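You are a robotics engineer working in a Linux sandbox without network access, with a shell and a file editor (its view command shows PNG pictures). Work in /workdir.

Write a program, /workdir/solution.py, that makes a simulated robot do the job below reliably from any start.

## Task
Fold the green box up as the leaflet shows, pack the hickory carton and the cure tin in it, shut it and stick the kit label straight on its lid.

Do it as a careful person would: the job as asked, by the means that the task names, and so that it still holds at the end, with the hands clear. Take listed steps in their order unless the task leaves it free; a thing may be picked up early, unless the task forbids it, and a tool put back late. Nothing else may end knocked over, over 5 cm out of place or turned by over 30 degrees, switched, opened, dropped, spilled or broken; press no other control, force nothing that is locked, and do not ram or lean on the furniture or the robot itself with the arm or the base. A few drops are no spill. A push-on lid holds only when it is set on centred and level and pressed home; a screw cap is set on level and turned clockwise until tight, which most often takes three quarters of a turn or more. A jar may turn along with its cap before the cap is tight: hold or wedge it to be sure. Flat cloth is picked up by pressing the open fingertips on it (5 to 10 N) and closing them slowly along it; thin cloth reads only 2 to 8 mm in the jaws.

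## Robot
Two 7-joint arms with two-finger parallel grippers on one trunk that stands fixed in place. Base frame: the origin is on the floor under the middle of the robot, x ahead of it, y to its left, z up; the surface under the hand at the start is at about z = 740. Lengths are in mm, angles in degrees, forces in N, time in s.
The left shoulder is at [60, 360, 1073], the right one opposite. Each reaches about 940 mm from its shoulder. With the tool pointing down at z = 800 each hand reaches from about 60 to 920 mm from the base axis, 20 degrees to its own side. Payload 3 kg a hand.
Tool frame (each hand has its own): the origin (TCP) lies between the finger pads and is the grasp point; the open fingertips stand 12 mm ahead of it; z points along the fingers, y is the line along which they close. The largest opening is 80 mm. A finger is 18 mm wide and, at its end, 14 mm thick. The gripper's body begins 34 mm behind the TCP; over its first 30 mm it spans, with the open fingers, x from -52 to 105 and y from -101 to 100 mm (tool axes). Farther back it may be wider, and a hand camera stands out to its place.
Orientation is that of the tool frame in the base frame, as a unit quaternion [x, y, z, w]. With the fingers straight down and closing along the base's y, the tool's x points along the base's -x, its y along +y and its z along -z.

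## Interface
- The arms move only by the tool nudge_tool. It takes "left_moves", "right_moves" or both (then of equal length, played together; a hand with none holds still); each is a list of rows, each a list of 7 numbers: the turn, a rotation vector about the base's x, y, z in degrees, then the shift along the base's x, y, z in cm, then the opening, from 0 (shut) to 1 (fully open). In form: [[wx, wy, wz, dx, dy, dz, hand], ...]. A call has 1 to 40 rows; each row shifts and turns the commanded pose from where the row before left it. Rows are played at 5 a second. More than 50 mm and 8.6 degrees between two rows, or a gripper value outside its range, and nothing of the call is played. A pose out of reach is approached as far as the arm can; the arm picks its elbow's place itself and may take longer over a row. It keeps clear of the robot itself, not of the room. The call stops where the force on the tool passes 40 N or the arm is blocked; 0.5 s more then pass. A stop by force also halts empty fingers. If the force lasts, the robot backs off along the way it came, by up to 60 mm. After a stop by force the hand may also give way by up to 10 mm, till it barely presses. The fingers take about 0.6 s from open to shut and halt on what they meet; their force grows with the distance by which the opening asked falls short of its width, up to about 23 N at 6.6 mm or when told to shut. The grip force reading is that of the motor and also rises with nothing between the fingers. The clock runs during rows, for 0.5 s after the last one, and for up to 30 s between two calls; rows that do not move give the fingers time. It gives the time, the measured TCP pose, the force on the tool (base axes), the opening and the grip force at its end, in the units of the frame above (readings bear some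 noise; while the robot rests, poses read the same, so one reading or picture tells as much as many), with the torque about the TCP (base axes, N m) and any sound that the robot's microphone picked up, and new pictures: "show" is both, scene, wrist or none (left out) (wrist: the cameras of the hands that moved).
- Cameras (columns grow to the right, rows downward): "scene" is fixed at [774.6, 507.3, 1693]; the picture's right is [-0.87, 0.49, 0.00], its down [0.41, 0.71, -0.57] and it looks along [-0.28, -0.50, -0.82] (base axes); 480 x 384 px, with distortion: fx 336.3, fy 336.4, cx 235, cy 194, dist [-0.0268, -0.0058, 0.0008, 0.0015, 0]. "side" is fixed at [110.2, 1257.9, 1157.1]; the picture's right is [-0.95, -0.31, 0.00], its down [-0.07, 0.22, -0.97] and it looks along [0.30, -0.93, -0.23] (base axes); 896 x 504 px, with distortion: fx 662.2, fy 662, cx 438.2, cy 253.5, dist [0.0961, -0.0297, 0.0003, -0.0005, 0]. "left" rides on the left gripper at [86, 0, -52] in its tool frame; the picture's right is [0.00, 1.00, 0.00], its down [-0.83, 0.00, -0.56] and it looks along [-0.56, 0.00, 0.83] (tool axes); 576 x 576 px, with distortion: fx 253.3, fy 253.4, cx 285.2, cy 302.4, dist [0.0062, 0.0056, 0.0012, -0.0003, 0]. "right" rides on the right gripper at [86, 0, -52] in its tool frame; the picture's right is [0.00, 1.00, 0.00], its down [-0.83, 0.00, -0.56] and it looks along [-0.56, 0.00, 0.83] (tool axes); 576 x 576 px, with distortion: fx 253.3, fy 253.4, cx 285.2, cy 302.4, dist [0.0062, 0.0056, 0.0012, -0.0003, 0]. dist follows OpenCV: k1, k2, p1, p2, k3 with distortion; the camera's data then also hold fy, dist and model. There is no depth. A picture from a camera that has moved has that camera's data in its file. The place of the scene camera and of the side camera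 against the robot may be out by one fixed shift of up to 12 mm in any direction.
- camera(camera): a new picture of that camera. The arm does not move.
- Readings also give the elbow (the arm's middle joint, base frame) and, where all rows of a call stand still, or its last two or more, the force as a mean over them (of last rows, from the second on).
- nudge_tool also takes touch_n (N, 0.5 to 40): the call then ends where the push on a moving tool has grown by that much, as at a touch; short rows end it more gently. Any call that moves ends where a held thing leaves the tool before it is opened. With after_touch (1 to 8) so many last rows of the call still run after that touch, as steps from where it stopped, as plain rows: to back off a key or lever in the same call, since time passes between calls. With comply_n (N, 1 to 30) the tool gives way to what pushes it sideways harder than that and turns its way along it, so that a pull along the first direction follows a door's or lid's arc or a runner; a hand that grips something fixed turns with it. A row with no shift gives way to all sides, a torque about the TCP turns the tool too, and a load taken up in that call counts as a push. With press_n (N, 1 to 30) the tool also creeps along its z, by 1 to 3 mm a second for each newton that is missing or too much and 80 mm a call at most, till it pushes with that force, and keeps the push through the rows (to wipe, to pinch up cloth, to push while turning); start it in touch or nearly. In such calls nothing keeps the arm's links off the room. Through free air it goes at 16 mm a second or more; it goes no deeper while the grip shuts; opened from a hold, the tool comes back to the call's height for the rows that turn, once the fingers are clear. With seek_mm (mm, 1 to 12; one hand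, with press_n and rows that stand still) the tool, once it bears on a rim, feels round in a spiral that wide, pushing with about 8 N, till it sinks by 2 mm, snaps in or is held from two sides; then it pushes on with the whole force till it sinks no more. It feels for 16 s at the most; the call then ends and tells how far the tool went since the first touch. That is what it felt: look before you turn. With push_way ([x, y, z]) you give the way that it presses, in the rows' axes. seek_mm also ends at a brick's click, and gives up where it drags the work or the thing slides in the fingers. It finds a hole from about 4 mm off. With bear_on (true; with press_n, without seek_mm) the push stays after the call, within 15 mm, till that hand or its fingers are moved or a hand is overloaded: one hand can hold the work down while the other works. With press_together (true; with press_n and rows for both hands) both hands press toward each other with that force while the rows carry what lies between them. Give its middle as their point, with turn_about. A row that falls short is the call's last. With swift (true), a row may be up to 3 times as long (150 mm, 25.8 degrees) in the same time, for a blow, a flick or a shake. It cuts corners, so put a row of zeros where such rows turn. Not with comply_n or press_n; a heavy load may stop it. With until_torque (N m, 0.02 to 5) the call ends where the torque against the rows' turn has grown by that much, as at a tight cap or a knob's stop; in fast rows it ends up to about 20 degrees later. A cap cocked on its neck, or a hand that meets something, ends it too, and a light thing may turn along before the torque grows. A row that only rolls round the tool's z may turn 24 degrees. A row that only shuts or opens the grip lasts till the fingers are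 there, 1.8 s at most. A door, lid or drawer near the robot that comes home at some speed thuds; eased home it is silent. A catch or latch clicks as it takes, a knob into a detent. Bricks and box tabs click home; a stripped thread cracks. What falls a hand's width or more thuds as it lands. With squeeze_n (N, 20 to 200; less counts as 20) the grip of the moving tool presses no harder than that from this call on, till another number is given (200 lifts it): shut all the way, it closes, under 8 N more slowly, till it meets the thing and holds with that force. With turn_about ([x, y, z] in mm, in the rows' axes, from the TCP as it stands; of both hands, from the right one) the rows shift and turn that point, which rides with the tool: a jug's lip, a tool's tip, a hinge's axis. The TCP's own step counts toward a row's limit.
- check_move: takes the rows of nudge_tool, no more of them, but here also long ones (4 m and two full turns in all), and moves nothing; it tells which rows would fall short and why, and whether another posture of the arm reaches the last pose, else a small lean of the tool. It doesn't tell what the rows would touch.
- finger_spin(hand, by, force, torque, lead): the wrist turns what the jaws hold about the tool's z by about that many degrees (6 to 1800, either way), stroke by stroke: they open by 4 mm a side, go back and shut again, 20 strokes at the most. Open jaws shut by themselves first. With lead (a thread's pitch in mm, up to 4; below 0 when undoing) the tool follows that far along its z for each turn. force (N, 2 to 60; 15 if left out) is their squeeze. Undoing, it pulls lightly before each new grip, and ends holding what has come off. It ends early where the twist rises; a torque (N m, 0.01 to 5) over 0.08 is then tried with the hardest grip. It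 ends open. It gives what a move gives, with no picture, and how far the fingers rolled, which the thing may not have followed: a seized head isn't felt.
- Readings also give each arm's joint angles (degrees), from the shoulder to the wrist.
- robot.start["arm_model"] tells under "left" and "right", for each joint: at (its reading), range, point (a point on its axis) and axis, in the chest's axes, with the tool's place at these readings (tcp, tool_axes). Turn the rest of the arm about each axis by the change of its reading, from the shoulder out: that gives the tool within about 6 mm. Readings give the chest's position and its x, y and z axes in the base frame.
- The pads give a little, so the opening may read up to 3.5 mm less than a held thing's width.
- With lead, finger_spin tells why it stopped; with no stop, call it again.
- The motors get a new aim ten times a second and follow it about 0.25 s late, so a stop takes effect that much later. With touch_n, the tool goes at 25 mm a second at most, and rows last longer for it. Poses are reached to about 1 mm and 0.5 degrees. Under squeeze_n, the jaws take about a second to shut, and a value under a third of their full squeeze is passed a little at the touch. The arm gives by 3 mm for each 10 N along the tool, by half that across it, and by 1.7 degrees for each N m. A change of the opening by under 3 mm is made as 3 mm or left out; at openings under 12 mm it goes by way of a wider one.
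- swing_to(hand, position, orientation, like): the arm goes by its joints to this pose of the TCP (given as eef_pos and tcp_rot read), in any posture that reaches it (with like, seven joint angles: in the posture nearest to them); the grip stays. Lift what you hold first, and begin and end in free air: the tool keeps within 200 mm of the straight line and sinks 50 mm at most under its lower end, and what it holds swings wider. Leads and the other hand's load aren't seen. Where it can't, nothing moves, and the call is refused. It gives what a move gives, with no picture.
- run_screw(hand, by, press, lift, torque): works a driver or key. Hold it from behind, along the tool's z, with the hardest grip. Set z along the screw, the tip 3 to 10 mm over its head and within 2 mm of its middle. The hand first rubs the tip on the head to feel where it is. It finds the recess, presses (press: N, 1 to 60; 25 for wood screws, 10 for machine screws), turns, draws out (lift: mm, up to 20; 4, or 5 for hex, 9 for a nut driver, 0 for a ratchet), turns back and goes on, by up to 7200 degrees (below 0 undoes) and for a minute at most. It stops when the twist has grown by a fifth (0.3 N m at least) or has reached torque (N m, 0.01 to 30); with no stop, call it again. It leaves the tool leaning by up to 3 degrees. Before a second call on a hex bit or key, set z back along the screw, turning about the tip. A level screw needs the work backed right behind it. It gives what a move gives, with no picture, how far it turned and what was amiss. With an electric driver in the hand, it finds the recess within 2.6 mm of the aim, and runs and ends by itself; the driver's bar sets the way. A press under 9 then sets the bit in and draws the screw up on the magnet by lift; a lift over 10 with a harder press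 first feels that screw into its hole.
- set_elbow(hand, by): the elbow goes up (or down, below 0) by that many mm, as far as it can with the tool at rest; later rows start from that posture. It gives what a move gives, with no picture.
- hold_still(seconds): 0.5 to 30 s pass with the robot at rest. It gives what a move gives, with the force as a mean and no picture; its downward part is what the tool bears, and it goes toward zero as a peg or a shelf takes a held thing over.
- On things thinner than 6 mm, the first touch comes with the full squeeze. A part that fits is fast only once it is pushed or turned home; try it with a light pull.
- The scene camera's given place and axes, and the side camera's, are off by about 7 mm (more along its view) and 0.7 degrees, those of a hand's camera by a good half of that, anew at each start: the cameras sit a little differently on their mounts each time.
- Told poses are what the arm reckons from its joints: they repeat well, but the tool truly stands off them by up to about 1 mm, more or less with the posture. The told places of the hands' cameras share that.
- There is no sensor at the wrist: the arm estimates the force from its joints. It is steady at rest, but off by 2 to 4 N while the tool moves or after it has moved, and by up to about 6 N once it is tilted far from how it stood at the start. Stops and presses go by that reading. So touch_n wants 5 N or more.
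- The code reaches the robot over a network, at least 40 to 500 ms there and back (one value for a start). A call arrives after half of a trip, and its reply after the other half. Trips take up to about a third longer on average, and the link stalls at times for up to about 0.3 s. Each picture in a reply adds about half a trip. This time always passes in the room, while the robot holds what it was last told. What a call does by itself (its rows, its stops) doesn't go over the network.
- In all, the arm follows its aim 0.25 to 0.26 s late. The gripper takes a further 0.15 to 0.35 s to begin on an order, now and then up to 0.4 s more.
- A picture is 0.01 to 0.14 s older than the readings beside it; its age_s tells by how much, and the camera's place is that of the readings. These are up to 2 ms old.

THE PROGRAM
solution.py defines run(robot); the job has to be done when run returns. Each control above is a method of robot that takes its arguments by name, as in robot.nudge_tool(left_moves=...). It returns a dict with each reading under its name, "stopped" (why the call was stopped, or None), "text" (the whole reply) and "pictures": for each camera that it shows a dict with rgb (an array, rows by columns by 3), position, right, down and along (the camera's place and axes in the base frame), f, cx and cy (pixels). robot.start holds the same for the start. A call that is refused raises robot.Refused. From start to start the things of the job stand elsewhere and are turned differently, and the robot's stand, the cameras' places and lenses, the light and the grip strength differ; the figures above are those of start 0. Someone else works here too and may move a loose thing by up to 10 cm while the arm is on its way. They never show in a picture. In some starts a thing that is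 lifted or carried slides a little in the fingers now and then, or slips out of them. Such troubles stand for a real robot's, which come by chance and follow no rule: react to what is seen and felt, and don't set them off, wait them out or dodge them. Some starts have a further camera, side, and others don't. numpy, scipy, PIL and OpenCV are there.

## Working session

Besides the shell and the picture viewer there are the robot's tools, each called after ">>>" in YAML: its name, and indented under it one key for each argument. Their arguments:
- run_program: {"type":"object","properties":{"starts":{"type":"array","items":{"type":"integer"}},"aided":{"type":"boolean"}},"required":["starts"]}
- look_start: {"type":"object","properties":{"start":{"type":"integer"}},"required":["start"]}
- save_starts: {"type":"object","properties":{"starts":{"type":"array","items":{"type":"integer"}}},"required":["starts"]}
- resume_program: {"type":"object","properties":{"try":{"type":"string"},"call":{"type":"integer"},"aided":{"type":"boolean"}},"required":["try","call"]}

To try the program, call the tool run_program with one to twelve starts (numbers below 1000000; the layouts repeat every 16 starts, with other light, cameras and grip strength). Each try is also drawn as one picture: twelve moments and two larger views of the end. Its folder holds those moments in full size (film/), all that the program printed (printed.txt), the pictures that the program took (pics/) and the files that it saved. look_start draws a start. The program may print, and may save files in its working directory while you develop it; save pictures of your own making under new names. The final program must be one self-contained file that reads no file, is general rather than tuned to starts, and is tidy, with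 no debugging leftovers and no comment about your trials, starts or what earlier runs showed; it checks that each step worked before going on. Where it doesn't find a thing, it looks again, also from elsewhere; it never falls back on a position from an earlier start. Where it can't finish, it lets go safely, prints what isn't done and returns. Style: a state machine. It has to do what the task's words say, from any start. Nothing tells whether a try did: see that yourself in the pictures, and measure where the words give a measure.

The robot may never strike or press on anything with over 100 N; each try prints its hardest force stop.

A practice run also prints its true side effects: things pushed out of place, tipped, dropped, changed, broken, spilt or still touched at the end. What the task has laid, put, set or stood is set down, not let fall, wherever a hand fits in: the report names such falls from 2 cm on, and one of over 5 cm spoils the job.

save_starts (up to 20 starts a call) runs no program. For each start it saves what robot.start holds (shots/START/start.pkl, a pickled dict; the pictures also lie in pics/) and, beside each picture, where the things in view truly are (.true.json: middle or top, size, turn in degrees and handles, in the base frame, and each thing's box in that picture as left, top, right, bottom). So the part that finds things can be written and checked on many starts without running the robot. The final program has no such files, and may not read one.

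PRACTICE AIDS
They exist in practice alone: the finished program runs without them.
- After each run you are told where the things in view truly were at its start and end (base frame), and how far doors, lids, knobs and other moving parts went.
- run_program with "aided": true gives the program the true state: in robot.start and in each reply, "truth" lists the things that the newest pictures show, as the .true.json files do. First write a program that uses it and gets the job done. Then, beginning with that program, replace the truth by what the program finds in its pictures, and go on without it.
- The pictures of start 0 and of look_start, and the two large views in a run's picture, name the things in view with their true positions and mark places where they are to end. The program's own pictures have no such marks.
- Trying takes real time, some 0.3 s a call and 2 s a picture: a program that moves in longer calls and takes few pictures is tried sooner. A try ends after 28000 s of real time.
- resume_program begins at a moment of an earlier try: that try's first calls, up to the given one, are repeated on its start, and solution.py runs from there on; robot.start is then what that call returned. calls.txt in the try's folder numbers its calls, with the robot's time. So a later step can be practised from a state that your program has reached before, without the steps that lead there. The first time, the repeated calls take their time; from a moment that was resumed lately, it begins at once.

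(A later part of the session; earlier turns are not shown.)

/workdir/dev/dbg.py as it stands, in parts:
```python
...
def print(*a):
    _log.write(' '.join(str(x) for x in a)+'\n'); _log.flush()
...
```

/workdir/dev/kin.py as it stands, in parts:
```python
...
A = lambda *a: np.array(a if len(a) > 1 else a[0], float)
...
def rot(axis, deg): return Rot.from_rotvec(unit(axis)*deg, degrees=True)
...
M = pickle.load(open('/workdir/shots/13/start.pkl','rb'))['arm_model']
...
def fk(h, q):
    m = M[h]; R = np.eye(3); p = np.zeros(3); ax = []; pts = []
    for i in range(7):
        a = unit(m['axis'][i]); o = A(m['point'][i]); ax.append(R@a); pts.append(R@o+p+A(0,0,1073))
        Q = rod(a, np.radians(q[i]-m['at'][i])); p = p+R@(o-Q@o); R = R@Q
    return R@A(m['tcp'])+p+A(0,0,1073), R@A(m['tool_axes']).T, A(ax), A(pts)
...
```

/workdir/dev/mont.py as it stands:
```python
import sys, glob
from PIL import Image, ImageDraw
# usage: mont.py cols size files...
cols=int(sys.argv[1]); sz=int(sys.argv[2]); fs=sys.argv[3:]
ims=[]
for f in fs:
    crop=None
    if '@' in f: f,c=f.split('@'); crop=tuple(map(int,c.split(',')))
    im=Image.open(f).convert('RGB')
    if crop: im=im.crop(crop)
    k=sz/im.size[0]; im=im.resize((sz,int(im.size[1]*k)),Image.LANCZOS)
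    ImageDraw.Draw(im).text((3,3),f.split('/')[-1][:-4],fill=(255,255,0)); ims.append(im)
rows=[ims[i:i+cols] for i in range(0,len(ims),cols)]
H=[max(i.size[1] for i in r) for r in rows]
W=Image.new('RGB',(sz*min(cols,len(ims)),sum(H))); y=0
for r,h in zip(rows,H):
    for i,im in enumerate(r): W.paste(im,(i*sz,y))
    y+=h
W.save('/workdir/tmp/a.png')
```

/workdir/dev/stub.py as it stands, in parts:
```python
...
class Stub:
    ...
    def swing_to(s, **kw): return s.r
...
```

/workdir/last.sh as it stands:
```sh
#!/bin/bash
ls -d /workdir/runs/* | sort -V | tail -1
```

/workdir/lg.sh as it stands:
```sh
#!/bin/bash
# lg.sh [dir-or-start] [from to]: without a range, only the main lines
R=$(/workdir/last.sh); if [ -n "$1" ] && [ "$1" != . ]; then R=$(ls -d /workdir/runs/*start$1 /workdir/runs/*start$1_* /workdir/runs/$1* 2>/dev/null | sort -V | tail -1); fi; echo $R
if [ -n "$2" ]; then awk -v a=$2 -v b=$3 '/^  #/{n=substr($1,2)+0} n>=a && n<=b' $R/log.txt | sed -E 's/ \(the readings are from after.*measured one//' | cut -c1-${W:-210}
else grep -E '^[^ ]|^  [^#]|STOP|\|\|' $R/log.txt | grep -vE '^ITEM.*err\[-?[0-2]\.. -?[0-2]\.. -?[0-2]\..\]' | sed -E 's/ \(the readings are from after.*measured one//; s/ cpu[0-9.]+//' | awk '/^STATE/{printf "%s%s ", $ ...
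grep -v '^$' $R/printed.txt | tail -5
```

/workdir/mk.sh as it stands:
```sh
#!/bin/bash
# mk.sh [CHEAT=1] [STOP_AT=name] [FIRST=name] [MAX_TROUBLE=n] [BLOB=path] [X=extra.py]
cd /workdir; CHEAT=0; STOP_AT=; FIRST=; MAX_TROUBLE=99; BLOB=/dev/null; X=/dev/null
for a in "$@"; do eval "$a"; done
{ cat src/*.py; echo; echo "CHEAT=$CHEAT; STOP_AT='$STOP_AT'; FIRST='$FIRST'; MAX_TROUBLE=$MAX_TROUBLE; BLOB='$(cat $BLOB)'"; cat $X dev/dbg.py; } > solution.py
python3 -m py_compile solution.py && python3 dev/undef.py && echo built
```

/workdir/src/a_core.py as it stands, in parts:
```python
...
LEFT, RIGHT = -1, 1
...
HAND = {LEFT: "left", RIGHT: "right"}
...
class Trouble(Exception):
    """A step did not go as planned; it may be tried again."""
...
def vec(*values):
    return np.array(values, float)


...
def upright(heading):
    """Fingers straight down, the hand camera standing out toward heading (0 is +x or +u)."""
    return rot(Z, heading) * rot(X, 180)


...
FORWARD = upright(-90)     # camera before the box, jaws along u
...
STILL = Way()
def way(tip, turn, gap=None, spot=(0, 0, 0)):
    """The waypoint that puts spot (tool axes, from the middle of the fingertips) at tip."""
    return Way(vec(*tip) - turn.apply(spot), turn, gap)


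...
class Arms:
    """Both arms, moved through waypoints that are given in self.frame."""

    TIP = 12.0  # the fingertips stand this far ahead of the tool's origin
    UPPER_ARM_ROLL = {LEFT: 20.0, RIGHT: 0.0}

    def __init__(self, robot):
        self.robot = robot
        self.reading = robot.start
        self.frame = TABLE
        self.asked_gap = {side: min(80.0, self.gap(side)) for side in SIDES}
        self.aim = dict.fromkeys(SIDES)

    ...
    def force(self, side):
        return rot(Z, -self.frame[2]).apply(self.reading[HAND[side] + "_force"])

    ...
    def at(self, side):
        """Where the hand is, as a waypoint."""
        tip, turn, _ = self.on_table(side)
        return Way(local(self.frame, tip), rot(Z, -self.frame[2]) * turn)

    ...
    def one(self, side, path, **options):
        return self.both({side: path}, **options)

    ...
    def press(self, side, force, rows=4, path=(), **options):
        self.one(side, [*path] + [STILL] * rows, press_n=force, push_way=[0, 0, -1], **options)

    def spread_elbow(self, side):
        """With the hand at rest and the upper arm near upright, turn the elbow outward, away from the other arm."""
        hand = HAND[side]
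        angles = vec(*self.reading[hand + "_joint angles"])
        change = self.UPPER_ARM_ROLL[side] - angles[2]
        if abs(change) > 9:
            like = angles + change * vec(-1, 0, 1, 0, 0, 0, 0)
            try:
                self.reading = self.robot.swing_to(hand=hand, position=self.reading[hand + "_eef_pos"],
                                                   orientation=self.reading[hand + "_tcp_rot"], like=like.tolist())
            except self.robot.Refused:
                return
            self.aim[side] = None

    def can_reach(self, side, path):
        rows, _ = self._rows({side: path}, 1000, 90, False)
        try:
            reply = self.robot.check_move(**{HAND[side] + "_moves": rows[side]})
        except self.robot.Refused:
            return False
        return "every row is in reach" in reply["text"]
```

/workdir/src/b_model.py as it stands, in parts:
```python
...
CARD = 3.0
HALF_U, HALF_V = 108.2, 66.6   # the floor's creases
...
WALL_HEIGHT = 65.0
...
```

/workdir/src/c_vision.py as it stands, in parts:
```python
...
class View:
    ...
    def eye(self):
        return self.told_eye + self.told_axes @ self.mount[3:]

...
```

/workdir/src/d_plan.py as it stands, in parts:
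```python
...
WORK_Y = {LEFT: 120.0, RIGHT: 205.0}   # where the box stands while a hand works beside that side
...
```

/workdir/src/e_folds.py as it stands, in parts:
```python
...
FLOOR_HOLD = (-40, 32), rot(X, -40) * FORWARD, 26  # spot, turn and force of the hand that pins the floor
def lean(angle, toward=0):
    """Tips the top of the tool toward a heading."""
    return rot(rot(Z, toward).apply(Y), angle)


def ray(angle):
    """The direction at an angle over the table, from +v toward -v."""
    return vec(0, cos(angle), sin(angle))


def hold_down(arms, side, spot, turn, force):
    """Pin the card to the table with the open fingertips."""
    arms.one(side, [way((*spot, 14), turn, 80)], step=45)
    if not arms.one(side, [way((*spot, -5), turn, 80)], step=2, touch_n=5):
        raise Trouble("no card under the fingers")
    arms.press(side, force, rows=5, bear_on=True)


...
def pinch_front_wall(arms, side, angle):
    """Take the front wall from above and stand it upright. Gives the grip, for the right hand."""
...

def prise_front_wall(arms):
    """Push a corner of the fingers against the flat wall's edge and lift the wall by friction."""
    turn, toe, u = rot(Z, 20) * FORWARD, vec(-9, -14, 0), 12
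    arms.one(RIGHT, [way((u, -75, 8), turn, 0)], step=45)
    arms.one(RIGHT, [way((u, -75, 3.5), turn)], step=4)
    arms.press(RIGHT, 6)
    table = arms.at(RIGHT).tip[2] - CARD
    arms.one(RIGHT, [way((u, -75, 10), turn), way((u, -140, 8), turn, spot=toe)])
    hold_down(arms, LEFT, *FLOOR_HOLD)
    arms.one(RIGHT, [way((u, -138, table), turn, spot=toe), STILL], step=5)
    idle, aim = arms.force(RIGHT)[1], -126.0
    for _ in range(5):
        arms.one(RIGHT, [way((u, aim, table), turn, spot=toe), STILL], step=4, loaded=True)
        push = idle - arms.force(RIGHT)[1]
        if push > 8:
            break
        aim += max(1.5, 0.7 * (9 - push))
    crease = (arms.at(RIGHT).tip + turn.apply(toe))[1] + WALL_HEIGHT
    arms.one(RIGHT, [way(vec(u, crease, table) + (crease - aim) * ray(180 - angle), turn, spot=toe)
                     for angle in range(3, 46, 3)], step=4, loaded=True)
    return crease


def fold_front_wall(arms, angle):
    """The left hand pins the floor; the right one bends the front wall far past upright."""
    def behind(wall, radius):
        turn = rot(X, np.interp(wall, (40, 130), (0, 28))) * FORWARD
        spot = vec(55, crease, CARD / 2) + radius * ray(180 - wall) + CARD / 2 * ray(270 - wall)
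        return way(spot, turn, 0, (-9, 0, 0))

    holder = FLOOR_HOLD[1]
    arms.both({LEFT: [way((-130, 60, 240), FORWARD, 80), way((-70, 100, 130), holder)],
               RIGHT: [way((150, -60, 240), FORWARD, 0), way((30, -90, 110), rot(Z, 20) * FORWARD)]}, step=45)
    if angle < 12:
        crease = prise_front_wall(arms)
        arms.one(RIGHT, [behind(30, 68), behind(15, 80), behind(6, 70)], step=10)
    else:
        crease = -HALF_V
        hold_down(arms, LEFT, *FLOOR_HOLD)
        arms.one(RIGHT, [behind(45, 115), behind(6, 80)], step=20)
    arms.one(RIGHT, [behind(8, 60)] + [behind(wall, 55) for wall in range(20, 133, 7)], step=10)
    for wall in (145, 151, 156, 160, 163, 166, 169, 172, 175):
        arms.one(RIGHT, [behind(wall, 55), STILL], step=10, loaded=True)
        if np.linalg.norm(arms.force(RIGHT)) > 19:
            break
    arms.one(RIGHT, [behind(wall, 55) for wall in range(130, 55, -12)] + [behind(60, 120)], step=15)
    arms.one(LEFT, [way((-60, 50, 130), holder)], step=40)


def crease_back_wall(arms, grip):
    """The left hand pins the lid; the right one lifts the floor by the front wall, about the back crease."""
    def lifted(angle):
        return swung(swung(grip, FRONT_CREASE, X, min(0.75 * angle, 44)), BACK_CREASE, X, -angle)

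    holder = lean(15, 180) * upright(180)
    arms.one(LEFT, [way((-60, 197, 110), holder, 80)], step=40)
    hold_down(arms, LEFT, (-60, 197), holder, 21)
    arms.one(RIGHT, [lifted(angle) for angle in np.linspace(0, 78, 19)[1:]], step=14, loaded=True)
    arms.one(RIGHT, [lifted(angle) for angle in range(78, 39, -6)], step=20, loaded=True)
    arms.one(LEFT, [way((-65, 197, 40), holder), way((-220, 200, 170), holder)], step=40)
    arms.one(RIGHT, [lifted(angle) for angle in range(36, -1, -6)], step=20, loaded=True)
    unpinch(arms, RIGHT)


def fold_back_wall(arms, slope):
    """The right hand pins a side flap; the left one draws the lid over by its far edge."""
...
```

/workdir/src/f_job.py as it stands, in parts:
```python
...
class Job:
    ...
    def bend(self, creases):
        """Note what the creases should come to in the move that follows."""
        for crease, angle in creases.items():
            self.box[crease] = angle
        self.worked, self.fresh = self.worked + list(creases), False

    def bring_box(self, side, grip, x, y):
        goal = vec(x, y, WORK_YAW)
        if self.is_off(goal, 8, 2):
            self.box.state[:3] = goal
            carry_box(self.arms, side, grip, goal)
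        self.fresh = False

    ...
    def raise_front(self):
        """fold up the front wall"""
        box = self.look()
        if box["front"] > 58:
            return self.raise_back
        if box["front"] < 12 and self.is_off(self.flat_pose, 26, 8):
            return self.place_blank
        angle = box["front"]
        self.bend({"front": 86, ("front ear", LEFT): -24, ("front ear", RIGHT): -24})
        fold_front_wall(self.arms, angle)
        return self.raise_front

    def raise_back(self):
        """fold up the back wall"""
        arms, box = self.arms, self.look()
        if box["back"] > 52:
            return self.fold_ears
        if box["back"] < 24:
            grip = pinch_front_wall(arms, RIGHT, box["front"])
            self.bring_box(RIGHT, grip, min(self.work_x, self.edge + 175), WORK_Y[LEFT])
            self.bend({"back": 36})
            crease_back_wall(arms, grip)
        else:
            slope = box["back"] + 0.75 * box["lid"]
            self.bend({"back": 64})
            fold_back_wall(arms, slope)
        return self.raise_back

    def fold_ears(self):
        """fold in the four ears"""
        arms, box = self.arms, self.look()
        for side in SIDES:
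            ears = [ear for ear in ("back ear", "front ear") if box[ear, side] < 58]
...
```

```bash
cd /workdir; grep -v '^  #' runs/089_start2/log.txt | sed 's/array//g' | cut -c1-330
```

```text
   start [(([-11, 298, 1386]), ([-28, -31, 15, 142, 28, 76, -114])), (([2, -366, 1394]), ([16, -25, 8, 140, 25, 58, -79]))]
   via [(([24, 219, 1365]), ([-46, -31, 61, 146, 33, 55, -11])), (([3, -299, 1389]), ([1, -20, 49, 146, 19, 50, 36]))]
   hover [(([231, 172, 1278]), ([-117, -41, 128, 107, 34, 92, -8])), (([225, -270, 1340]), ([9, 24, 49, 132, -32, 36, 64]))]
   elbow -1 400: ['time_s: 104.2', 'left hand out of reach, approached as far as the arm can: row 1'] [(([249, 228, 1305]), ([-134, -32, 148, 108, 23, 86, 0])), (([224, -270, 1340]), ([9, 24, 50, 133, -32, 35, 64]))]
   elbow 1 400: ['time_s: 106.1', 'right hand out of reach, approached as far as the arm can: row 1'] [(([249, 228, 1305]), ([-134, -32, 148, 108, 23, 86, 0])), (([164, -233, 1355]), ([41, 16, 18, 134, -9, 31, 48]))]
   elbow -1 -30: ['time_s: 107.7'] [(([232, 176, 1280]), ([-118, -40, 129, 107, 33, 91, -8])), (([164, -233, 1355]), ([41, 16, 19, 134, -9, 31, 48]))]
   elbow 1 -30: ['time_s: 109.7'] [(([232, 176, 1280]), ([-118, -40, 129, 107, 33, 91, -8])), (([245, -283, 1331]), ([2, 28, 56, 132, -39, 38, 68]))]
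   down [(([242, 168, 1265]), ([-123, -42, 146, 118, 37, 73, -5])), (([245, -283, 1331]), ([2, 28, 56, 132, -39, 38, 68]))]
FINISHED #41 t=112
```

```bash
cd /workdir; cat > /tmp/f.py <<'EOF'
import sys; sys.path.insert(0,'dev')
from kin import *
for h in ('left','right'):
    t,R,ax,pts=fk(h,np.zeros(7)); print(h,ax.round(2).tolist(), pts.round(0).tolist())
def manifold(h,p,R,q0):
    lim=A(M[h]['range']); out=[]
    for sgn in (1,-1):
        q=A(q0); n0=None
        for k in range(150):
            for it in range(6 if k else 60):
                t,Q,ax,pts=fk(h,q); e=np.r_[(p-t)/300,Rot.from_matrix(R.as_matrix()@Q.T).as_rotvec()]
                J=np.vstack([np.cross(ax,t-pts).T/300,ax.T]); dq=J.T@np.linalg.solve(J@J.T+1e-4*np.eye(6),e); q=q+np.degrees(dq*min(1,0.3/(np.abs(dq).max()+1e-9)))
            n=np.linalg.svd(J)[2][-1]; n=n*sgn if n0 is None else n*np.sign(n@n0); n0=n
            if np.abs(e).max()>0.01 or (q<lim[:,0]).any() or (q>lim[:,1]).any(): break
            out.append((sgn*k,q.copy(),(pts[3]).copy())); q=q+n*3
    return sorted(out,key=lambda o:o[0])
up=lambda hd: rot(Z,hd)*rot(X,180)
for name,h,p,R in (('pin404','left',A(436,159,760),rot(Y,40)*up(180)),('pin605','left',A(637,159,760),rot(Y,40)*up(180)),('look420','left',A(440,370,1112),rot(X,-20)*up(90)),('look600','left',A(620,460,1112),rot(X,-20)*up(90)),('Rprise','right',A(255,117,755),up(200)),('Rlook420','right',A(440,-130,1112),rot(X,20)*up(-90))):
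    print(name)
    m=manifold(h,p,R,[-20,30,20,110,0,70,-20] if h=='left' else [20,20,0,120,0,50,0])
    for k,q,e in m[::8]: print('  ',q.round(0),e.round(0))
EOF
python3 /tmp/f.py
```

```text
left [[0.0, 0.0, -1.0], [-0.0, 1.0, 0.0], [-0.0, -0.0, -1.0], [-0.0, 1.0, -0.0], [0.0, -0.0, -1.0], [-0.0, 1.0, -0.0], [0.0, -0.0, -1.0]] [[60.0, 360.0, 1073.0], [60.0, 360.0, 1073.0], [60.0, 360.0, 1389.0], [143.0, 360.0, 1389.0], [60.0, 360.0, 1773.0], [60.0, 360.0, 1773.0], [-28.0, 360.0, 1880.0]]
right [[0.0, 0.0, 1.0], [0.0, 1.0, 0.0], [-0.0, 0.0, 1.0], [0.0, 1.0, 0.0], [-0.0, 0.0, 1.0], [0.0, 1.0, -0.0], [-0.0, -0.0, 1.0]] [[60.0, -360.0, 1073.0], [60.0, -360.0, 1073.0], [60.0, -360.0, 1389.0], [142.0, -360.0, 1389.0], [60.0, -360.0, 1773.0], [60.0, -360.0, 1773.0], [-28.0, -360.0, 1880.0]]
pin404
   [ 93.  99. -82. 115.  85. 123. -27.] [ 126.   46. 1012.]
   [ 90.  84. -74. 115.  75. 109. -25.] [ 141.   44. 1084.]
   [ 85.  69. -66. 116.  65.  97. -21.] [ 164.   61. 1152.]
   [ 77.  57. -56. 117.  55.  86. -16.] [ 192.   94. 1208.]
   [ 66.  46. -44. 119.  45.  77. -10.] [ 221.  136. 1248.]
   [ 53.  39. -30. 120.  35.  71.  -3.] [ 246.  180. 1272.]
   [ 39.  35. -16. 121.  26.  66.   3.] [ 267.  222. 1284.]
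   [ 24.  34.  -1. 121.  17.  63.  10.] [ 285.  262. 1289.]
   [  9.  35.  13. 122.   8.  62.  17.] [ 300.  303. 1287.]
   [ -4.  37.  26. 122.  -1.  61.  23.] [ 313.  341. 1279.]
   [-17.  43.  38. 122. -13.  63.  32.] [ 326.  388. 1260.]
   [-29.  51.  49. 121. -25.  66.  41.] [ 336.  439. 1229.]
   [-38.  62.  59. 120. -38.  72.  50.] [ 340.  488. 1182.]
   [-45.  75.  67. 118. -50.  81.  58.] [ 337.  527. 1121.]
   [-50.  90.  74. 117. -61.  92.  64.] [ 325.  549. 1050.]
pin605
   [ 53.  99. -89.  61.  90. 124. -11.] [ 315.  162. 1022.]
   [ 51.  90. -74.  62.  75. 116. -10.] [ 319.  163. 1053.]
   [ 48.  81. -60.  63.  61. 108.  -8.] [ 327.  172. 1084.]
   [ 42.  73. -45.  64.  47. 101.  -4.] [ 336.  190. 1111.]
   [ 34.  67. -29.  65.  34.  96.   1.] [ 347.  216. 1132.]
   [ 24.  63. -13.  66.  21.  92.   7.] [ 357.  246. 1145.]
   [14. 62.  3. 67.  8. 90. 13.] [ 367.  279. 1148.]
   [ 5. 63. 17. 67. -3. 90. 19.] [ 375.  309. 1144.]
   [ -5.  67.  32.  66. -17.  91.  26.] [ 381.  341. 1130.]
   [-12.  74.  47.  65. -31.  95.  32.] [ 385.  370. 1107.]
   [-18.  82.  62.  64. -45. 100.  38.] [ 385.  390. 1076.]
   [-22.  92.  76.  63. -59. 107.  42.] [ 382.  401. 1043.]
look420
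   [-116.  -98.   48.  133.   73.  144. -158.] [ 257.  100. 1086.]
   [-105.  -85.   53.  134.   68.  130. -153.] [ 204.   78. 1153.]
   [ -94.  -71.   54.  136.   62.  116. -146.] [ 148.   83. 1222.]
   [ -83.  -58.   52.  137.   55.  103. -139.] [  95.  114. 1285.]
   [ -70.  -46.   46.  139.   47.   92. -132.] [  51.  163. 1333.]
   [ -55.  -38.   36.  140.   39.   84. -125.] [  19.  217. 1364.]
   [ -39.  -32.   24.  141.   32.   78. -118.] [  -2.  268. 1380.]
   [ -24.  -30.   12.  142.   26.   75. -113.] [ -15.  308. 1387.]
   [  -8.  -30.   -3.  143.   19.   72. -107.] [ -25.  353. 1388.]
   [   9.  -31.  -17.  143.   12.   70. -100.] [ -32.  398. 1384.]
   [ 24. -35. -30. 143.   3.  68. -92.] [ -35.  449. 1372.]
   [ 39. -42. -42. 143.  -7.  69. -83.] [ -33.  506. 1350.]
   [ 51. -51. -51. 143. -19.  71. -73.] [ -23.  566. 1312.]
   [ 62. -63. -57. 141. -30.  77. -62.] [  -2.  622. 1258.]
   [ 71. -76. -59. 140. -41.  86. -52.] [  31.  664. 1190.]
   [ 80. -90. -58. 138. -51.  97. -43.] [  76.  683. 1115.]
look600
   [-71.  99. 125. 100. -74. 115. -54.] [ 228.  640. 1071.]
   [-78.  86. 115. 101. -62. 104. -58.] [ 196.  652. 1127.]
   [-84.  73. 106. 103. -51.  93. -64.] [ 170.  645. 1189.]
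   [-88.  58.  99. 104. -38.  84. -72.] [ 151.  618. 1251.]
   [-90.  44.  93. 106. -24.  77. -81.] [ 142.  575. 1304.]
   [-90.  30.  86. 107. -10.  73. -91.] [ 141.  521. 1345.]
   [ -86.   17.   76.  107.    3.   73. -101.] [ 148.  464. 1370.]
   [ -73.   10.   60.  107.   12.   73. -107.] [ 156.  429. 1378.]
   [ -57.    7.   43.  106.   15.   74. -109.] [ 160.  412. 1379.]
   [ -41.    6.   26.  106.   17.   75. -111.] [ 163.  402. 1380.]
   [ -26.    5.   11.  106.   19.   75. -112.] [ 165.  395. 1380.]
   [ -10.    5.   -7.  106.   20.   76. -113.] [ 167.  388. 1380.]
   [   7.    6.  -24.  106.   22.   76. -114.] [ 169.  381. 1380.]
   [  23.    7.  -41.  106.   24.   77. -115.] [ 173.  371. 1379.]
   [  39.   10.  -59.  105.   28.   78. -118.] [ 178.  355. 1377.]
   [  51.   17.  -75.  105.   35.   82. -123.] [ 192.  323. 1369.]
   [  56.   30.  -87.  103.   46.   89. -130.] [ 218.  273. 1345.]
   [  55.   44.  -95.  102.   58.   99. -136.] [ 250.  229. 1304.]
   [  52.   59. -103.  101.   70.  111. -141.] [ 284.  203. 1251.]
   [  47.   73. -111.  100.   81.  123. -144.] [ 316.  196. 1193.]
   [  41.   86. -120.  100.   93.  135. -144.] [ 342.  208. 1136.]
   [  34.   97. -129.  100.  106.  147. -142.] [ 361.  235. 1086.]
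Rprise
   [147.  98. -78. 125. 103.  85.   0.] [-156. -123. 1014.]
   [143.  82. -72. 125.  94.  71.  -1.] [-144. -106. 1091.]
   [137.  68. -65. 125.  84.  58.  -1.] [-112.  -97. 1160.]
   [129.  55. -56. 125.  74.  45.   2.] [ -67.  -95. 1216.]
   [119.  45. -45. 126.  62.  35.   6.] [ -17. -100. 1254.]
   [108.  38. -34. 128.  49.  27.  13.] [  29. -108. 1278.]
   [ 96.  34. -23. 130.  36.  22.  22.] [  69. -118. 1292.]
   [ 84.  32. -13. 131.  21.  19.  32.] [ 104. -129. 1299.]
   [ 72.  31.  -4. 132.   6.  18.  43.] [ 136. -140. 1302.]
   [ 61.  31.   6. 132.  -9.  18.  55.] [ 166. -153. 1302.]
   [ 51.  32.  14. 131. -23.  19.  64.] [ 194. -166. 1299.]
   [ 39.  34.  24. 130. -37.  23.  74.] [ 226. -183. 1291.]
   [ 27.  39.  35. 128. -51.  28.  83.] [ 262. -204. 1276.]
   [ 16.  46.  46. 126. -63.  36.  90.] [ 301. -231. 1251.]
   [  6.  56.  57. 125. -75.  46.  94.] [ 339. -263. 1211.]
   [ -2.  69.  66. 125. -85.  59.  97.] [ 370. -296. 1154.]
   [ -8.  84.  73. 125. -94.  72.  97.] [ 384. -324. 1084.]
Rlook420
   [ -81.  -97.   51.  133.   88.  134. -115.] [  75.  -34. 1083.]
   [ -71.  -84.   56.  133.   80.  119. -114.] [  26.  -45. 1151.]
   [ -62.  -70.   58.  134.   72.  105. -111.] [ -12.  -78. 1221.]
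   [ -52.  -56.   57.  135.   64.   91. -106.] [ -33. -130. 1285.]
   [ -40.  -44.   52.  137.   55.   79. -100.] [ -39. -192. 1335.]
   [-26. -34.  43. 138.  46.  70. -94.] [ -32. -253. 1367.]
   [-10. -29.  31. 139.  37.  64. -88.] [ -20. -302. 1384.]
   [  6. -25.  17. 140.  30.  60. -82.] [  -7. -343. 1392.]
   [ 22. -24.   2. 141.  23.  57. -77.] [   8. -378. 1395.]
   [ 37. -25. -10. 141.  16.  55. -72.] [  21. -407. 1394.]
   [ 52. -27. -25. 141.   8.  54. -65.] [  40. -443. 1388.]
   [ 67. -32. -38. 141.  -2.  54. -57.] [  64. -481. 1376.]
   [ 80. -39. -49. 141. -14.  55. -48.] [  95. -523. 1354.]
   [ 91. -48. -57. 140. -28.  59. -37.] [ 133. -564. 1317.]
   [100. -60. -61. 139. -41.  66. -28.] [ 177. -597. 1264.]
   [109. -74. -62. 137. -52.  77. -19.] [ 223. -614. 1198.]
   [117. -88. -61. 136. -62.  89. -13.] [ 266. -608. 1124.]
```

```bash
cd /workdir; python3 - <<'EOF'
p='src/a_core.py'; s=open(p).read()
a=s.index("    def spread_elbow"); b=s.index("    def can_reach")
s=s[:a]+'''    def spread_elbow(self, side):
        """From high over the table, go out to where the upper arm leans ahead, and turn the elbow outward."""
        hand = HAND[side]
        angles = vec(*self.reading[hand + "_joint angles"])
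        change = self.UPPER_ARM_ROLL - angles[2]
        if abs(change) > 12 or angles[1] < 3:
            x, y, z = self.reading[hand + "_eef_pos"]
            like = angles + vec(-change, 10 - angles[1], change, 0, 0, 0, 0)
            try:
                self.reading = self.robot.swing_to(hand=hand, position=[max(x, 620.0), y, z],
                                                   orientation=self.reading[hand + "_tcp_rot"], like=like.tolist())
            except self.robot.Refused:
                return
            self.aim[side] = None

'''+s[b:]
s=s.replace("UPPER_ARM_ROLL = {LEFT: 20.0, RIGHT: 0.0}","UPPER_ARM_ROLL = 28.0")
open(p,'w').write(s)

p='src/e_folds.py'; s=open(p).read()
a=s.index("def prise_front_wall"); b=s.index("def fold_front_wall")
s=s[:a]+'''def prise_front_wall(arms):
    """Push a corner of the fingers against the flat wall's edge and lift the wall by friction.

    Gives the v of the wall's crease, for the blank slides a little.
    """
    turn, toe, u = rot(Z, 20) * FORWARD, vec(-9, -14, 0), 12
    arms.one(RIGHT, [way((u, -75, 8), turn, 0)], step=45)
    arms.one(RIGHT, [way((u, -75, 3.5), turn)], step=4)
    arms.press(RIGHT, 6)
    table, crease = arms.at(RIGHT).tip[2] - CARD - 0.4, -HALF_V
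    arms.one(RIGHT, [way((u, -75, 10), turn), way((u, -140, 8), turn, spot=toe)])
    hold_down(arms, LEFT, *FLOOR_HOLD)
    for _ in range(4):
        aim = crease - WALL_HEIGHT + 5
        arms.one(RIGHT, [way((u, aim - 12, table), turn, spot=toe), STILL], step=5)
        idle = arms.force(RIGHT)[1]
        for _ in range(5):
            arms.one(RIGHT, [way((u, aim, table), turn, spot=toe), STILL], step=4, loaded=True)
            push = idle - arms.force(RIGHT)[1]
            if push > 7:
                break
            aim += max(1.5, 0.7 * (8 - push))
        crease = (arms.at(RIGHT).tip + turn.apply(toe))[1] + WALL_HEIGHT
        arms.one(RIGHT, [way(vec(u, crease, table) + (crease - aim) * ray(180 - angle), turn, spot=toe)
                         for angle in (1, 2, 3, 4, 5.5, 7, *range(9, 46, 3))], step=4, loaded=True)
        if idle - arms.force(RIGHT)[1] > 3.5:
            return crease
        arms.one(RIGHT, [way((u, crease - 80, z), turn, spot=toe) for z in (45, 8)], step=15)
    raise Trouble("the front wall does not come up")


'''+s[b:]
s=s.replace("""    holder = lean(15, 180) * upright(180)
    arms.one(LEFT, [way((-60, 197, 110), holder, 80)], step=40)
    hold_down(arms, LEFT, (-60, 197), holder, 21)""","""    holder = lean(15, 180) * upright(180)
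    arms.one(LEFT, [way((-60, 215, 110), holder, 80)], step=40)
    hold_down(arms, LEFT, (-60, 215), holder, 21)""")
s=s.replace("[way((-65, 197, 40), holder), way((-220, 200, 170), holder)]","[way((-65, 215, 40), holder), way((-220, 210, 170), holder)]")
open(p,'w').write(s)

p='src/f_job.py'; s=open(p).read()
a=s.index("""        if box["back"] < 24:"""); b=s.index("        return self.raise_back\n\n    def fold_ears")
s=s[:a]+'''        slope = box["back"] + 0.75 * box["lid"]
        if slope < 22:
            grip, slope = pinch_front_wall(arms, RIGHT, box["front"]), 27
            self.bring_box(RIGHT, grip, min(self.work_x, self.edge + 175), WORK_Y[LEFT])
            self.bend({"back": slope})
            crease_back_wall(arms, grip)
        self.bend({"back": 64})
        fold_back_wall(arms, slope)
'''+s[b:]
open(p,'w').write(s)
EOF
cat > dev/x1.py <<'EOF'
def seat_side_wall(arms, side):
    raise _End
EOF
./mk.sh CHEAT=1 MAX_TROUBLE=0 X=dev/x1.py
```

```text
built
```

>>> run_program:
  starts: [2,13]
  aided: true

```text
start 2: the program ran to its end; ended at 94 s after 33 calls; force stops 1, the hardest at 40 N; side effects: none; picture: runs/090_start2/film.png
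truly, at the start (base frame, mm): green box middle [398.0, 124.0, 741.0], turned -126.0 degrees; hickory carton middle [592.0, 424.0, 750.0], turned 120.0 degrees; green box inside top [401.0, 121.0, 743.0], turned -126.0 degrees; cure tin middle [334.0, 430.0, 750.0], turned -97.0 degrees; kit label middle [327.0, -272.0, 815.0], turned -113.0 degrees; green box lid middle [556.0, 7.0, 741.0], turned to -0.0 degrees (shut 90.0, open 0.0); green box left lid wing middle [629.0, 104.0, 741.0], turned to 0.0 degrees (shut 90.0, open 0.0); green box back wall middle [478.0, 65.0, 741.0], turned to -0.0 degrees (shut 90.0, open 0.0); green box tuck flap middle [631.0, -48.0, 741.0], turned to -0.0 degrees (shut 90.0, open 0.0); green box left back ear middle [556.0, 174.0, 741.0], turned to 0.0 degrees (shut 90.0, open 0.0); green box right lid wing middle [485.0, -91.0, 741.0], turned to 0.0 degrees (shut 90.0, open 0.0); green box left inner wall middle [523.0, 295.0, 741.0], turned to 0.0 degrees (shut 90.0, open 0.0); green box left wall top middle [503.0, 266.0, 741.0], turned to 0.0 degrees (shut 90.0, open 0.0); green box left front ear middle [399.0, 290.0, 741.0], turned to -0.0 degrees (shut 90.0, open 0.0); green box right back ear middle [396.0, -43.0, 741.0], turned to 0.0 degrees (shut 90.0, open 0.0); green box left outer wall middle [481.0, 237.0, 741.0], turned to 0.0 degrees (shut 90.0, open 0.0)
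truly, at the end (base frame, mm): green box middle [397.0, 118.0, 742.0], turned -102.0 degrees; hickory carton middle [667.0, 447.0, 750.0], turned 90.0 degrees; green box inside top [401.0, 117.0, 743.0], turned -102.0 degrees; cure tin middle [336.0, 468.0, 750.0], turned 89.0 degrees; kit label middle [327.0, -272.0, 815.0], turned -113.0 degrees; green box left back ear middle [520.0, 230.0, 742.0], turned to 0.0 degrees (shut 90.0, open 0.0); green box right back ear middle [465.0, -34.0, 742.0], turned to 0.0 degrees (shut 90.0, open 0.0); green box right lid wing middle [566.0, -41.0, 742.0], turned to 0.0 degrees (shut 90.0, open 0.0); green box left lid wing middle [615.0, 197.0, 742.0], turned to 0.0 degrees (shut 90.0, open 0.0); green box left outer wall middle [426.0, 256.0, 742.0], turned to 0.0 degrees (shut 90.0, open 0.0); green box right outer wall middle [368.0, -20.0, 742.0], turned to -0.0 degrees (shut 90.0, open 0.0); green box left wall top middle [433.0, 291.0, 742.0], turned to 0.0 degrees (shut 90.0, open 0.0); green box right wall top middle [361.0, -55.0, 742.0], turned to 0.0 degrees (shut 90.0, open 0.0); green box back wall middle [494.0, 98.0, 742.0], turned to -0.0 degrees (shut 90.0, open 0.0); green box lid middle [589.0, 78.0, 741.0], turned to 0.0 degrees (shut 90.0, open 0.0); green box left inner wall middle [440.0, 326.0, 742.0], turned to 0.0 degrees (shut 90.0, open 0.0)
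truly, parts that move: green box lid turns from 90 (shut) to 0 (open) degrees: -0 at the start, -0 to -0 on the way, 0 at the end; green box left lid wing turns from 90 (shut) to 0 (open) degrees: 0 at the start, 0 to 0 on the way, 0 at the end; green box back wall turns from 90 (shut) to 0 (open) degrees: -0 at the start, -0 to -0 on the way, -0 at the end; green box tuck flap turns from 90 (shut) to 0 (open) degrees: -0 at the start, -0 to -0 on the way, -0 at the end; green box left back ear turns from 90 (shut) to 0 (open) degrees: 0 at the start, 0 to 0 on the way, 0 at the end; green box right lid wing turns from 90 (shut) to 0 (open) degrees: 0 at the start, 0 to 0 on the way, 0 at the end; green box left inner wall turns from 90 (shut) to 0 (open) degrees: 0 at the start, 0 to 0 on the way, 0 at the end; green box left wall top turns from 90 (shut) to 0 (open) degrees: 0 at the start, 0 to 0 on the way, 0 at the end

start 13: the program ran to its end; ended at 390 s after 143 calls; force stops 0; side effects: ck box flap is still touched; ck box right inner is still touched; picture: runs/090_start13/film.png
truly, at the start (base frame, mm): green box middle [557.0, 101.0, 741.0], turned -84.0 degrees; hickory carton middle [721.0, 413.0, 750.0], turned -80.0 degrees; green box inside top [561.0, 101.0, 743.0], turned -84.0 degrees; cure tin middle [501.0, 439.0, 750.0], turned 119.0 degrees; kit label middle [673.0, -256.0, 815.0], turned -63.0 degrees; green box right wall top middle [577.0, -75.0, 741.0], turned to 0.0 degrees (shut 90.0, open 0.0); green box right inner wall middle [581.0, -110.0, 741.0], turned to 0.0 degrees (shut 90.0, open 0.0); green box right outer wall middle [573.0, -40.0, 741.0], turned to 0.0 degrees (shut 90.0, open 0.0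); green box right front ear middle [475.0, -44.0, 741.0], turned to -0.0 degrees (shut 90.0, open 0.0); green box right back ear middle [669.0, -23.0, 741.0], turned to 0.0 degrees (shut 90.0, open 0.0); label feeder middle [697.0, -245.0, 777.0], turned -63.0 degrees; green box front wall middle [459.0, 90.0, 741.0], turned to 0.0 degrees (shut 90.0, open 0.0); green box back wall middle [656.0, 111.0, 741.0], turned to -0.0 degrees (shut 90.0, open 0.0); green box left inner wall middle [534.0, 311.0, 741.0], turned to 0.0 degrees (shut 90.0, open 0.0); green box right lid wing middle [767.0, 2.0, 741.0], turned to 0.0 degrees (shut 90.0, open 0.0); green box left wall top middle [538.0, 276.0, 741.0], turned to 0.0 degrees (shut 90.0, open 0.0)
truly, at the end (base frame, mm): green box middle [491.0, 206.0, 741.0], turned -90.0 degrees; hickory carton middle [725.0, 417.0, 750.0], turned 0.0 degrees; green box inside top [495.0, 206.0, 743.0], turned -90.0 degrees; cure tin middle [499.0, 523.0, 750.0], turned 180.0 degrees; kit label middle [673.0, -256.0, 815.0], turned -63.0 degrees; green box right wall top middle [490.0, 100.0, 810.0], turned to 24.5 degrees (shut 90.0, open 0.0); green box right inner wall middle [490.0, 131.0, 801.0], turned to 87.3 degrees (shut 90.0, open 0.0); green box tuck flap middle [581.0, 206.0, 962.0], turned to 0.9 degrees (shut 90.0, open 0.0); green box right outer wall middle [490.0, 98.0, 774.0], turned to 90.4 degrees (shut 90.0, open 0.0); green box right back ear middle [537.0, 102.0, 780.0], turned to 92.5 degrees (shut 90.0, open 0.0); green box right front ear middle [453.0, 102.0, 773.0], turned to 90.1 degrees (shut 90.0, open 0.0); green box right lid wing middle [577.0, 84.0, 870.0], turned to 0.0 degrees (shut 90.0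, open 0.0); green box lid middle [578.0, 206.0, 869.0], turned to 14.7 degrees (shut 90.0, open 0.0); green box front wall middle [424.0, 207.0, 774.0], turned to 88.6 degrees (shut 90.0, open 0.0); green box back wall middle [567.0, 206.0, 773.0], turned to 73.4 degrees (shut 90.0, open 0.0); green box left lid wing middle [579.0, 327.0, 870.0], turned to 0.5 degrees (shut 90.0, open 0.0)
truly, parts that move: green box right wall top turns from 90 (shut) to 0 (open) degrees: 0 at the start, -0.1 to 46.7 on the way, 24.5 at the end; green box right inner wall turns from 90 (shut) to 0 (open) degrees: 0 at the start, 0 to 87.3 on the way, 87.3 at the end; green box right outer wall turns from 90 (shut) to 0 (open) degrees: 0 at the start, 0 to 90.4 on the way, 90.4 at the end; green box right front ear turns from 90 (shut) to 0 (open) degrees: -0 at the start, -59.2 to 159.5 on the way, 90.1 at the end; green box right back ear turns from 90 (shut) to 0 (open) degrees: 0 at the start, -2.1 to 156.5 on the way, 92.5 at the end; green box front wall turns from 90 (shut) to 0 (open) degrees: 0 at the start, 0 to 156.6 on the way, 88.6 at the end; green box back wall turns from 90 (shut) to 0 (open) degrees: -0 at the start, -0 to 83.5 on the way, 73.4 at the end; green box left inner wall turns from 90 (shut) to 0 (open) degrees: 0 at the start, 0 to 0 on the way, -0 at the end
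```

```bash
cd /workdir; ./lg.sh 2; W=250 ./lg.sh 2 27 40; ./lg.sh 13; W=170 ./lg.sh 13 134 144 | sed -E 's/ t=[0-9]+//'
```

```text
/workdir/runs/090_start2
survey#0 ITEM hickory carton (array([596, 423, -59]), 21) err[4.0 -1.2 1.0]
ITEM cure tin (array([337, 431, 83]), 21) err[3.0 1.0 0.0]
clear_table#4 ITEM cure tin (array([334, 434, 83]), 21) err[0.5 3.5 0.0]
clear_table#15 ITEM hickory carton (array([597, 425, -60]), 21) err[5.2 0.8 0.0]
ITEM hickory carton (array([644, 411, -60]), 21) err[2.0 -3.2 -1.0]
ITEM hickory carton (array([672, 447, -90]), 21) err[4.8 0.0 0.0]
clear_table#27 place_blank#27 LOOK #28 q=0.89 [401 125 -127] err[2.5 1.2 -0.8] tk=-4 Rbe=-3(0) Rw=-4(0)
  #33 place_blank:1522 t=94 | l[563.8 234.7 1.6] F[-2 0 0] g0.0 | r[506.3 -50.3 0.9] F[-2 0 1] g10.0 STOP: stopped in row 13 (right hand): the force on the tool passed its limit at 40 N ##  box[397 118] y-102
TROUBLE place_blank stopped in row 13 (right hand): the force on the tool passed its limit at 40 N
END
FINISHED #33 t=94
/workdir/runs/090_start2
  #27 snap:1401 t=74 | l[648.2 443.8 190.3] F[0 -0 -2] g79.5 ##  box[398 124] y-126
ITEM hickory carton (array([672, 447, -90]), 21) err[4.8 0.0 0.0]
STATE clear_table #27 t=74
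STATE place_blank #27 t=74
  #28 snap:1401 t=79 | l[-250.3 20.2 360.2] F[-1 2 -0] g79.5 | r[250.7 19.5 360.0] F[0 -1 1] g80.0 ##  box[-36 -22] y-36
LOOK #28 q=0.89 [401 125 -127] cpu0.3 err[2.5 1.2 -0.8] tk=-4 Rbe=-3(0) Rw=-4(0)
  #29 swing_to (array([-34, 10, 28, 144, 19, 70, -102]), array([-4, 1, 0, 112, 21, 70, -102]))
  #30 swing_to (array([-7, 10, 28, 143, 21, 59, -79]), array([12, 4, 1, 110, 22, 63, -86]))
  #31 place_blank:1520 t=88 | l[613.9 159.5 15.0] F[1 1 0] g0.0 | r[426.9 -89.3 14.3] F[-2 0 2] g0.0 ##  box[398 124] y-126
  #32 place_blank:1521 t=90 | l[602.6 156.1 1.5] F[2 3 3] g0.0 | r[431.1 -77.1 1.1] F[-1 -1 -1] g0.0 ##  box[398 124] y-126
  #33 place_blank:1522 t=94 | l[563.8 234.7 1.6] F[-2 0 0] g0.0 | r[506.3 -50.3 0.9] F[-2 0 1] g10.0 STOP: stopped in row 13 (right hand): the force on the tool passed its limit at 40 N ##  box[397 118] y-102
TROUBLE place_blank stopped in row 13 (right hand): the force on the tool passed its limit at 40 N
END
FINISHED #33 t=94
/workdir/runs/090_start13
survey#0 clear_table#4 clear_table#15 clear_table#26 place_blank#26 LOOK #27 q=0.99 [557 101 -84] err[-0.3 -0.3 0.4]
place_blank#33 LOOK #34 q=0.98 [551 119 -89] err[-1.2 0.3 0.3]
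raise_front#36 raise_front#64 LOOK #65 q=0.91 [562 111 -83] err[-0.4 0.3 -0.4] F=90 Lfe=-30 Rfe=-29
raise_back#67 raise_back#89 LOOK #90 q=0.78 [496 120 -89] err[-0.7 0.0 -0.4] F=90 B=67 lid=10 Lfe=-30 Rfe=-29
fold_ears#92 fold_ears#102 LOOK #103 q=0.85 [497 120 -90] err[-1.1 0.0 0.3] F=90 B=52 lid=9 Lfe=90(83) Lbe=78(74) Rfe=-29
fold_ears#118 LOOK #119 q=0.85 [499 204 -90] err[-0.4 -0.2 -0.4] F=90 B=52 lid=9 LO=3 LI=-3(-0) Lfe=84 Lbe=78(74) Rfe=87(83) Rbe=85(81)
roll_right#121 roll_right#131 LOOK #132 q=0.78 [499 204 -90] err[-0.4 0.1 -0.4] F=90 B=53 lid=9 Lfe=84 Lbe=79(74) RO=42 Rfe=89(86) Rbe=85(81)
END
FINISHED #143 t=390
/workdir/runs/090_start13
  #134 swing_to (array([1, 10, 28, 122, 23, 56, -72]), array([8, 11, 17, 102, 17, 60, -72]))
  #135 hold_by_tuck:1223 | l[-28.6 184.5 197.0] F[2 0 -0] g63.8 ## F=90 B=53 lid=9 Lfe=83 Lbe=74 RO=40 Rbe=81 box[0 0] y0
  #136 pinch:991 | l[-28.7 184.4 197.8] F[1 1 1] g2.8 ## F=90 B=53 lid=10 tk=10 Lfe=83 Lbe=74 RO=40 Rbe=81 box[0 4] y-1 tilt2
  #137 hold_by_tuck:1227 | l[-29.8 49.5 228.6] F[2 -0 0] g2.8 ## F=90 B=84 lid=12 Lfe=83 Lbe=74 Rfe=86 Rbe=81 box[-1 -8] y0
  #138 hold_by_tuck:1228 | l[-30.2 50.2 228.2] F[2 -1 6] g2.8 ## F=90 B=82 lid=14 Lfe=83 Lbe=74 Rfe=86 Rbe=81 box[-1 -9] y0
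  #139 roll:1598 | l[-30.3 81.8 227.0] F[2 0 7] g2.8 ## F=90 B=73 lid=15 Lfe=83 Lbe=74 Rfe=86 Rbe=81 box[-1 -9] y0
  #140 curl_side_flap:1180 | r[241.0 -6.3 53.7] F[4 -1 4] g40.8 ## B=73 lid=15 Lbe=74 RO=40 Rfe=86 Rbe=81 box[-2 -8] y0
  #141 curl_side_flap:1181 | r[142.3 -7.0 107.6] F[-0 -0 -0] g41.6 ## F=89 B=73 lid=15 RO=87 RT=4 RI=3 Rbe=88 box[-2 -8] y0
  #142 curl_side_flap:1182 | r[96.0 -7.0 72.7] F[-1 -2 5] g42.0 ## F=89 B=73 lid=15 RT=47 RI=34 Rbe=94 box[-2 -8] y0
  #143 curl_side_flap:1183 | r[90.5 -5.5 57.5] F[0 -1 13] g41.8 ## F=89 B=73 lid=15 RT=25 RI=86 Rbe=93 box[-2 -8] y0
END
FINISHED #143
```

```bash
cd /workdir; python3 dev/mont.py 1 1280 runs/090_start2/film.png@0,600,1280,1000; sed -n 1,135p src/d_plan.py
```

```text
# ---------------------------------------------------------------- where things go

SHOULDER = {side: vec(60, -360 * side) for side in SIDES}
WORK_YAW = -90.0                       # the front wall faces the robot
WORK_Y = {LEFT: 120.0, RIGHT: 205.0}   # where the box stands while a hand works beside that side
SHUT_Y = 50.0
MIDDLE = vec(0, 60, 0)                 # of the flat blank
CAGES = (("front", "back"), ("front", "tuck"), ("front", "wing"), ("wing", "wing"))


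def in_reach(side, points):
    """Whether the hand gets to these points with its fingers down."""
    distance = np.linalg.norm(points[..., :2] - SHOULDER[side], axis=-1)
    return (distance > 310) & (distance < 785)


def hand_footprint(heading):
    """Points round the hand's body and camera, seen from above, from the middle of the fingertips."""
    points = [(x, y, 0) for x in (-31, 31) for y in (-100, -50, 0, 50, 100)] + [(-52, 0, 0), (70, 0, 0), (106, 0, 0)]
    return upright(heading).apply(points)


def finger_extent(turn, normal):
    """How far the shut fingers stand out from their middle along a level direction."""
    return 9 * np.abs(normal @ turn.apply(X)) + 14 * np.abs(normal @ turn.apply(Y))


def slide_paths(start, goal):
    """Ways for the flat blank, as poses: over to where it can turn freely, round, and on to its goal."""
    turn = wrap(goal[2] - start[2])
    first, last = placed(start, MIDDLE) + Z * start[2], placed(goal, MIDDLE) + Z * (start[2] + turn)
    paths = []
    for nearer in (0, 25, 50, 75, 100):
        pivot = last - X * nearer
        keys = [first, pivot - Z * turn, pivot, last] if abs(turn) > 45 or nearer else [first, last]
        path = np.vstack([first] + [np.linspace(old, new, int(np.linalg.norm((new - old) / (20, 20, 5))) + 2)[1:]
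                                    for old, new in zip(keys, keys[1:])])
        paths.append(path - rot(Z, path[:, 2:]).apply(MIDDLE))
    return paths


def notch(kind, side):
    """An inner corner of the blank's outline: a point and an outward normal for each of its edges."""
    edges = {"front": (((167, -80, 0), X), ((180, -66, 0), -Y)),
             "back": (((167, 80, 0), X), ((180, 66, 0), Y)),
             "wing": (((142, 126.6, 0), vec(0.073, 0.997, 0)), ((130, 153, 0), vec(0.843, -0.539, 0))),
             "tuck": (((95, 280, 0), X), ((97, 254.7, 0), vec(0.332, 0.943, 0)))}[kind]
    return [(vec(*point) * (side, 1, 1), normal * (side, 1, 1)) for point, normal in edges]


def in_notch(edges, poses, turn, play):
    """Where the shut fingers stand in a notch of the blank at these poses, play away from both edges."""
    yaws = rot(Z, poses[:, 2:])
    normals = np.stack([yaws.apply(normal) for _, normal in edges], axis=1)
    points = np.stack([yaws.apply(point) + poses * (1, 1, 0) for point, _ in edges], axis=1)
    levels = np.sum(normals * points, axis=2) + finger_extent(turn, normals) + play
    return np.linalg.solve(normals[..., :2], levels[..., None])[..., 0] @ np.eye(2, 3)


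def run_lengths(flags):
    """For each entry, how many in a row are set from there on."""
    stops = np.where(np.r_[flags, False], len(flags), np.arange(len(flags) + 1))
    return np.minimum.accumulate(stops[::-1])[:0:-1] - np.arange(len(flags))


def cages_along(path, room):
    """Cover a path with cages: a finger of each hand in two opposite notches of the blank.

    Gives, for each stretch, {side: (notch, turn)} and its poses. The last may end short of the goal.
    """
    options = []
    for (near, far), flip, order in product(CAGES, SIDES, (1, -1)):
        notches = dict(zip(SIDES, (notch(near, flip), notch(far, -flip))[::order]))
        turns, lengths, tips = {}, {}, {}
        for side in SIDES:
            turns[side], runs = [], []
            for heading in (180, 150, 210, 120, 240, 180 + 90 * side):
                tips[side] = in_notch(notches[side], path, upright(heading), 6)
                clearance = room.clearance(tips[side][:, None] + hand_footprint(heading)).min(axis=1)
                turns[side].append(upright(heading))
                runs.append(run_lengths(in_reach(side, tips[side]) & (clearance > 5)))
            lengths[side] = np.array(runs)
        across = unit(tips[LEFT] - tips[RIGHT])[:, 1]
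        length = np.min([run_lengths(across > cos(58))] + [lengths[side].max(axis=0) for side in SIDES], axis=0)
        options.append((length + 0.3 * np.maximum(across, 0) + 0.5 * (far != "wing"), notches, turns, lengths))
    stretches, first = [], 0
    while first < len(path) - 1:
        merit, notches, turns, lengths = max(options, key=lambda option: option[0][first])
        count = int(merit[first])
        if count < 2:
            break
        cage = {side: (notches[side], turns[side][np.argmax(lengths[side][:, first] >= count)]) for side in SIDES}
        stretches.append((cage, path[first:first + count]))
        first += count - 1
    return stretches


def next_cage(paths, room):
    """The first stretch of the best of these paths; None if the hands cannot get at the blank."""
    def cost(plan):
        rank, stretches = plan
        return np.linalg.norm((stretches[-1][1][-1] - paths[rank][-1]) / (8, 8, 1)) + len(stretches) + 0.3 * rank

    plans = [(rank, stretches) for rank, path in enumerate(paths) if (stretches := cages_along(path, room))]
    return min(plans, key=cost)[1][0] if plans else None


def work_area(paths, work_x):
    """The cells that the blank, the box and the hands beside them will pass over."""
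    hulls = [hull for pose in np.vstack(paths[::2]) for hull in Box.flat(pose).hulls()]
    hulls.append(block((work_x - 75, work_x + 135), (0, WORK_Y[LEFT] + 345), [0]))
    hulls.append(block((work_x - 140, work_x + 300), (0, WORK_Y[RIGHT] + 150), [0]))
    return ndimage.distance_transform_edt(~Plan.cover(hulls)) * Plan.CELL < 30


def footprint(lie, margin=0):
    return placed(lie.pose, slab(lie.size[0] + 2 * margin, lie.size[1] + 2 * margin, 0, 0))


def parking_place(lie, banned, room, edge):
    """The nearest pose at which an item is out of the way and the left hand has room; or None."""
    grid = np.stack(np.meshgrid(Plan.xs, Plan.ys, [0.0], indexing="ij"), axis=-1)[:, :, 0]
    usable = in_reach(LEFT, grid + 20 * X) & (grid[..., 0] > edge + 75) & (grid[..., 0] < edge + 480) & (grid[..., 1] > 0)
    best = np.inf, None
    for heading in (90, 135, 180, 225):
        covered = correlate(banned.astype(np.float32), Plan.stencil([slab(*lie.size[:2], 0, 0)], heading, 80))
        spots = grid[usable & (covered < 0.5)]
        clearance = room.clearance(spots[:, None] + hand_footprint(heading)).min(axis=1)
        costs = np.linalg.norm(spots[:, :2] - lie.pose[:2], axis=1) + 10 * np.maximum(60 - clearance, 0)
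        costs[clearance < 10] = np.inf
        if len(costs) and costs.min() < best[0]:
            best = costs.min(), vec(*spots[np.argmin(costs), :2], heading)
    return best[1]
```

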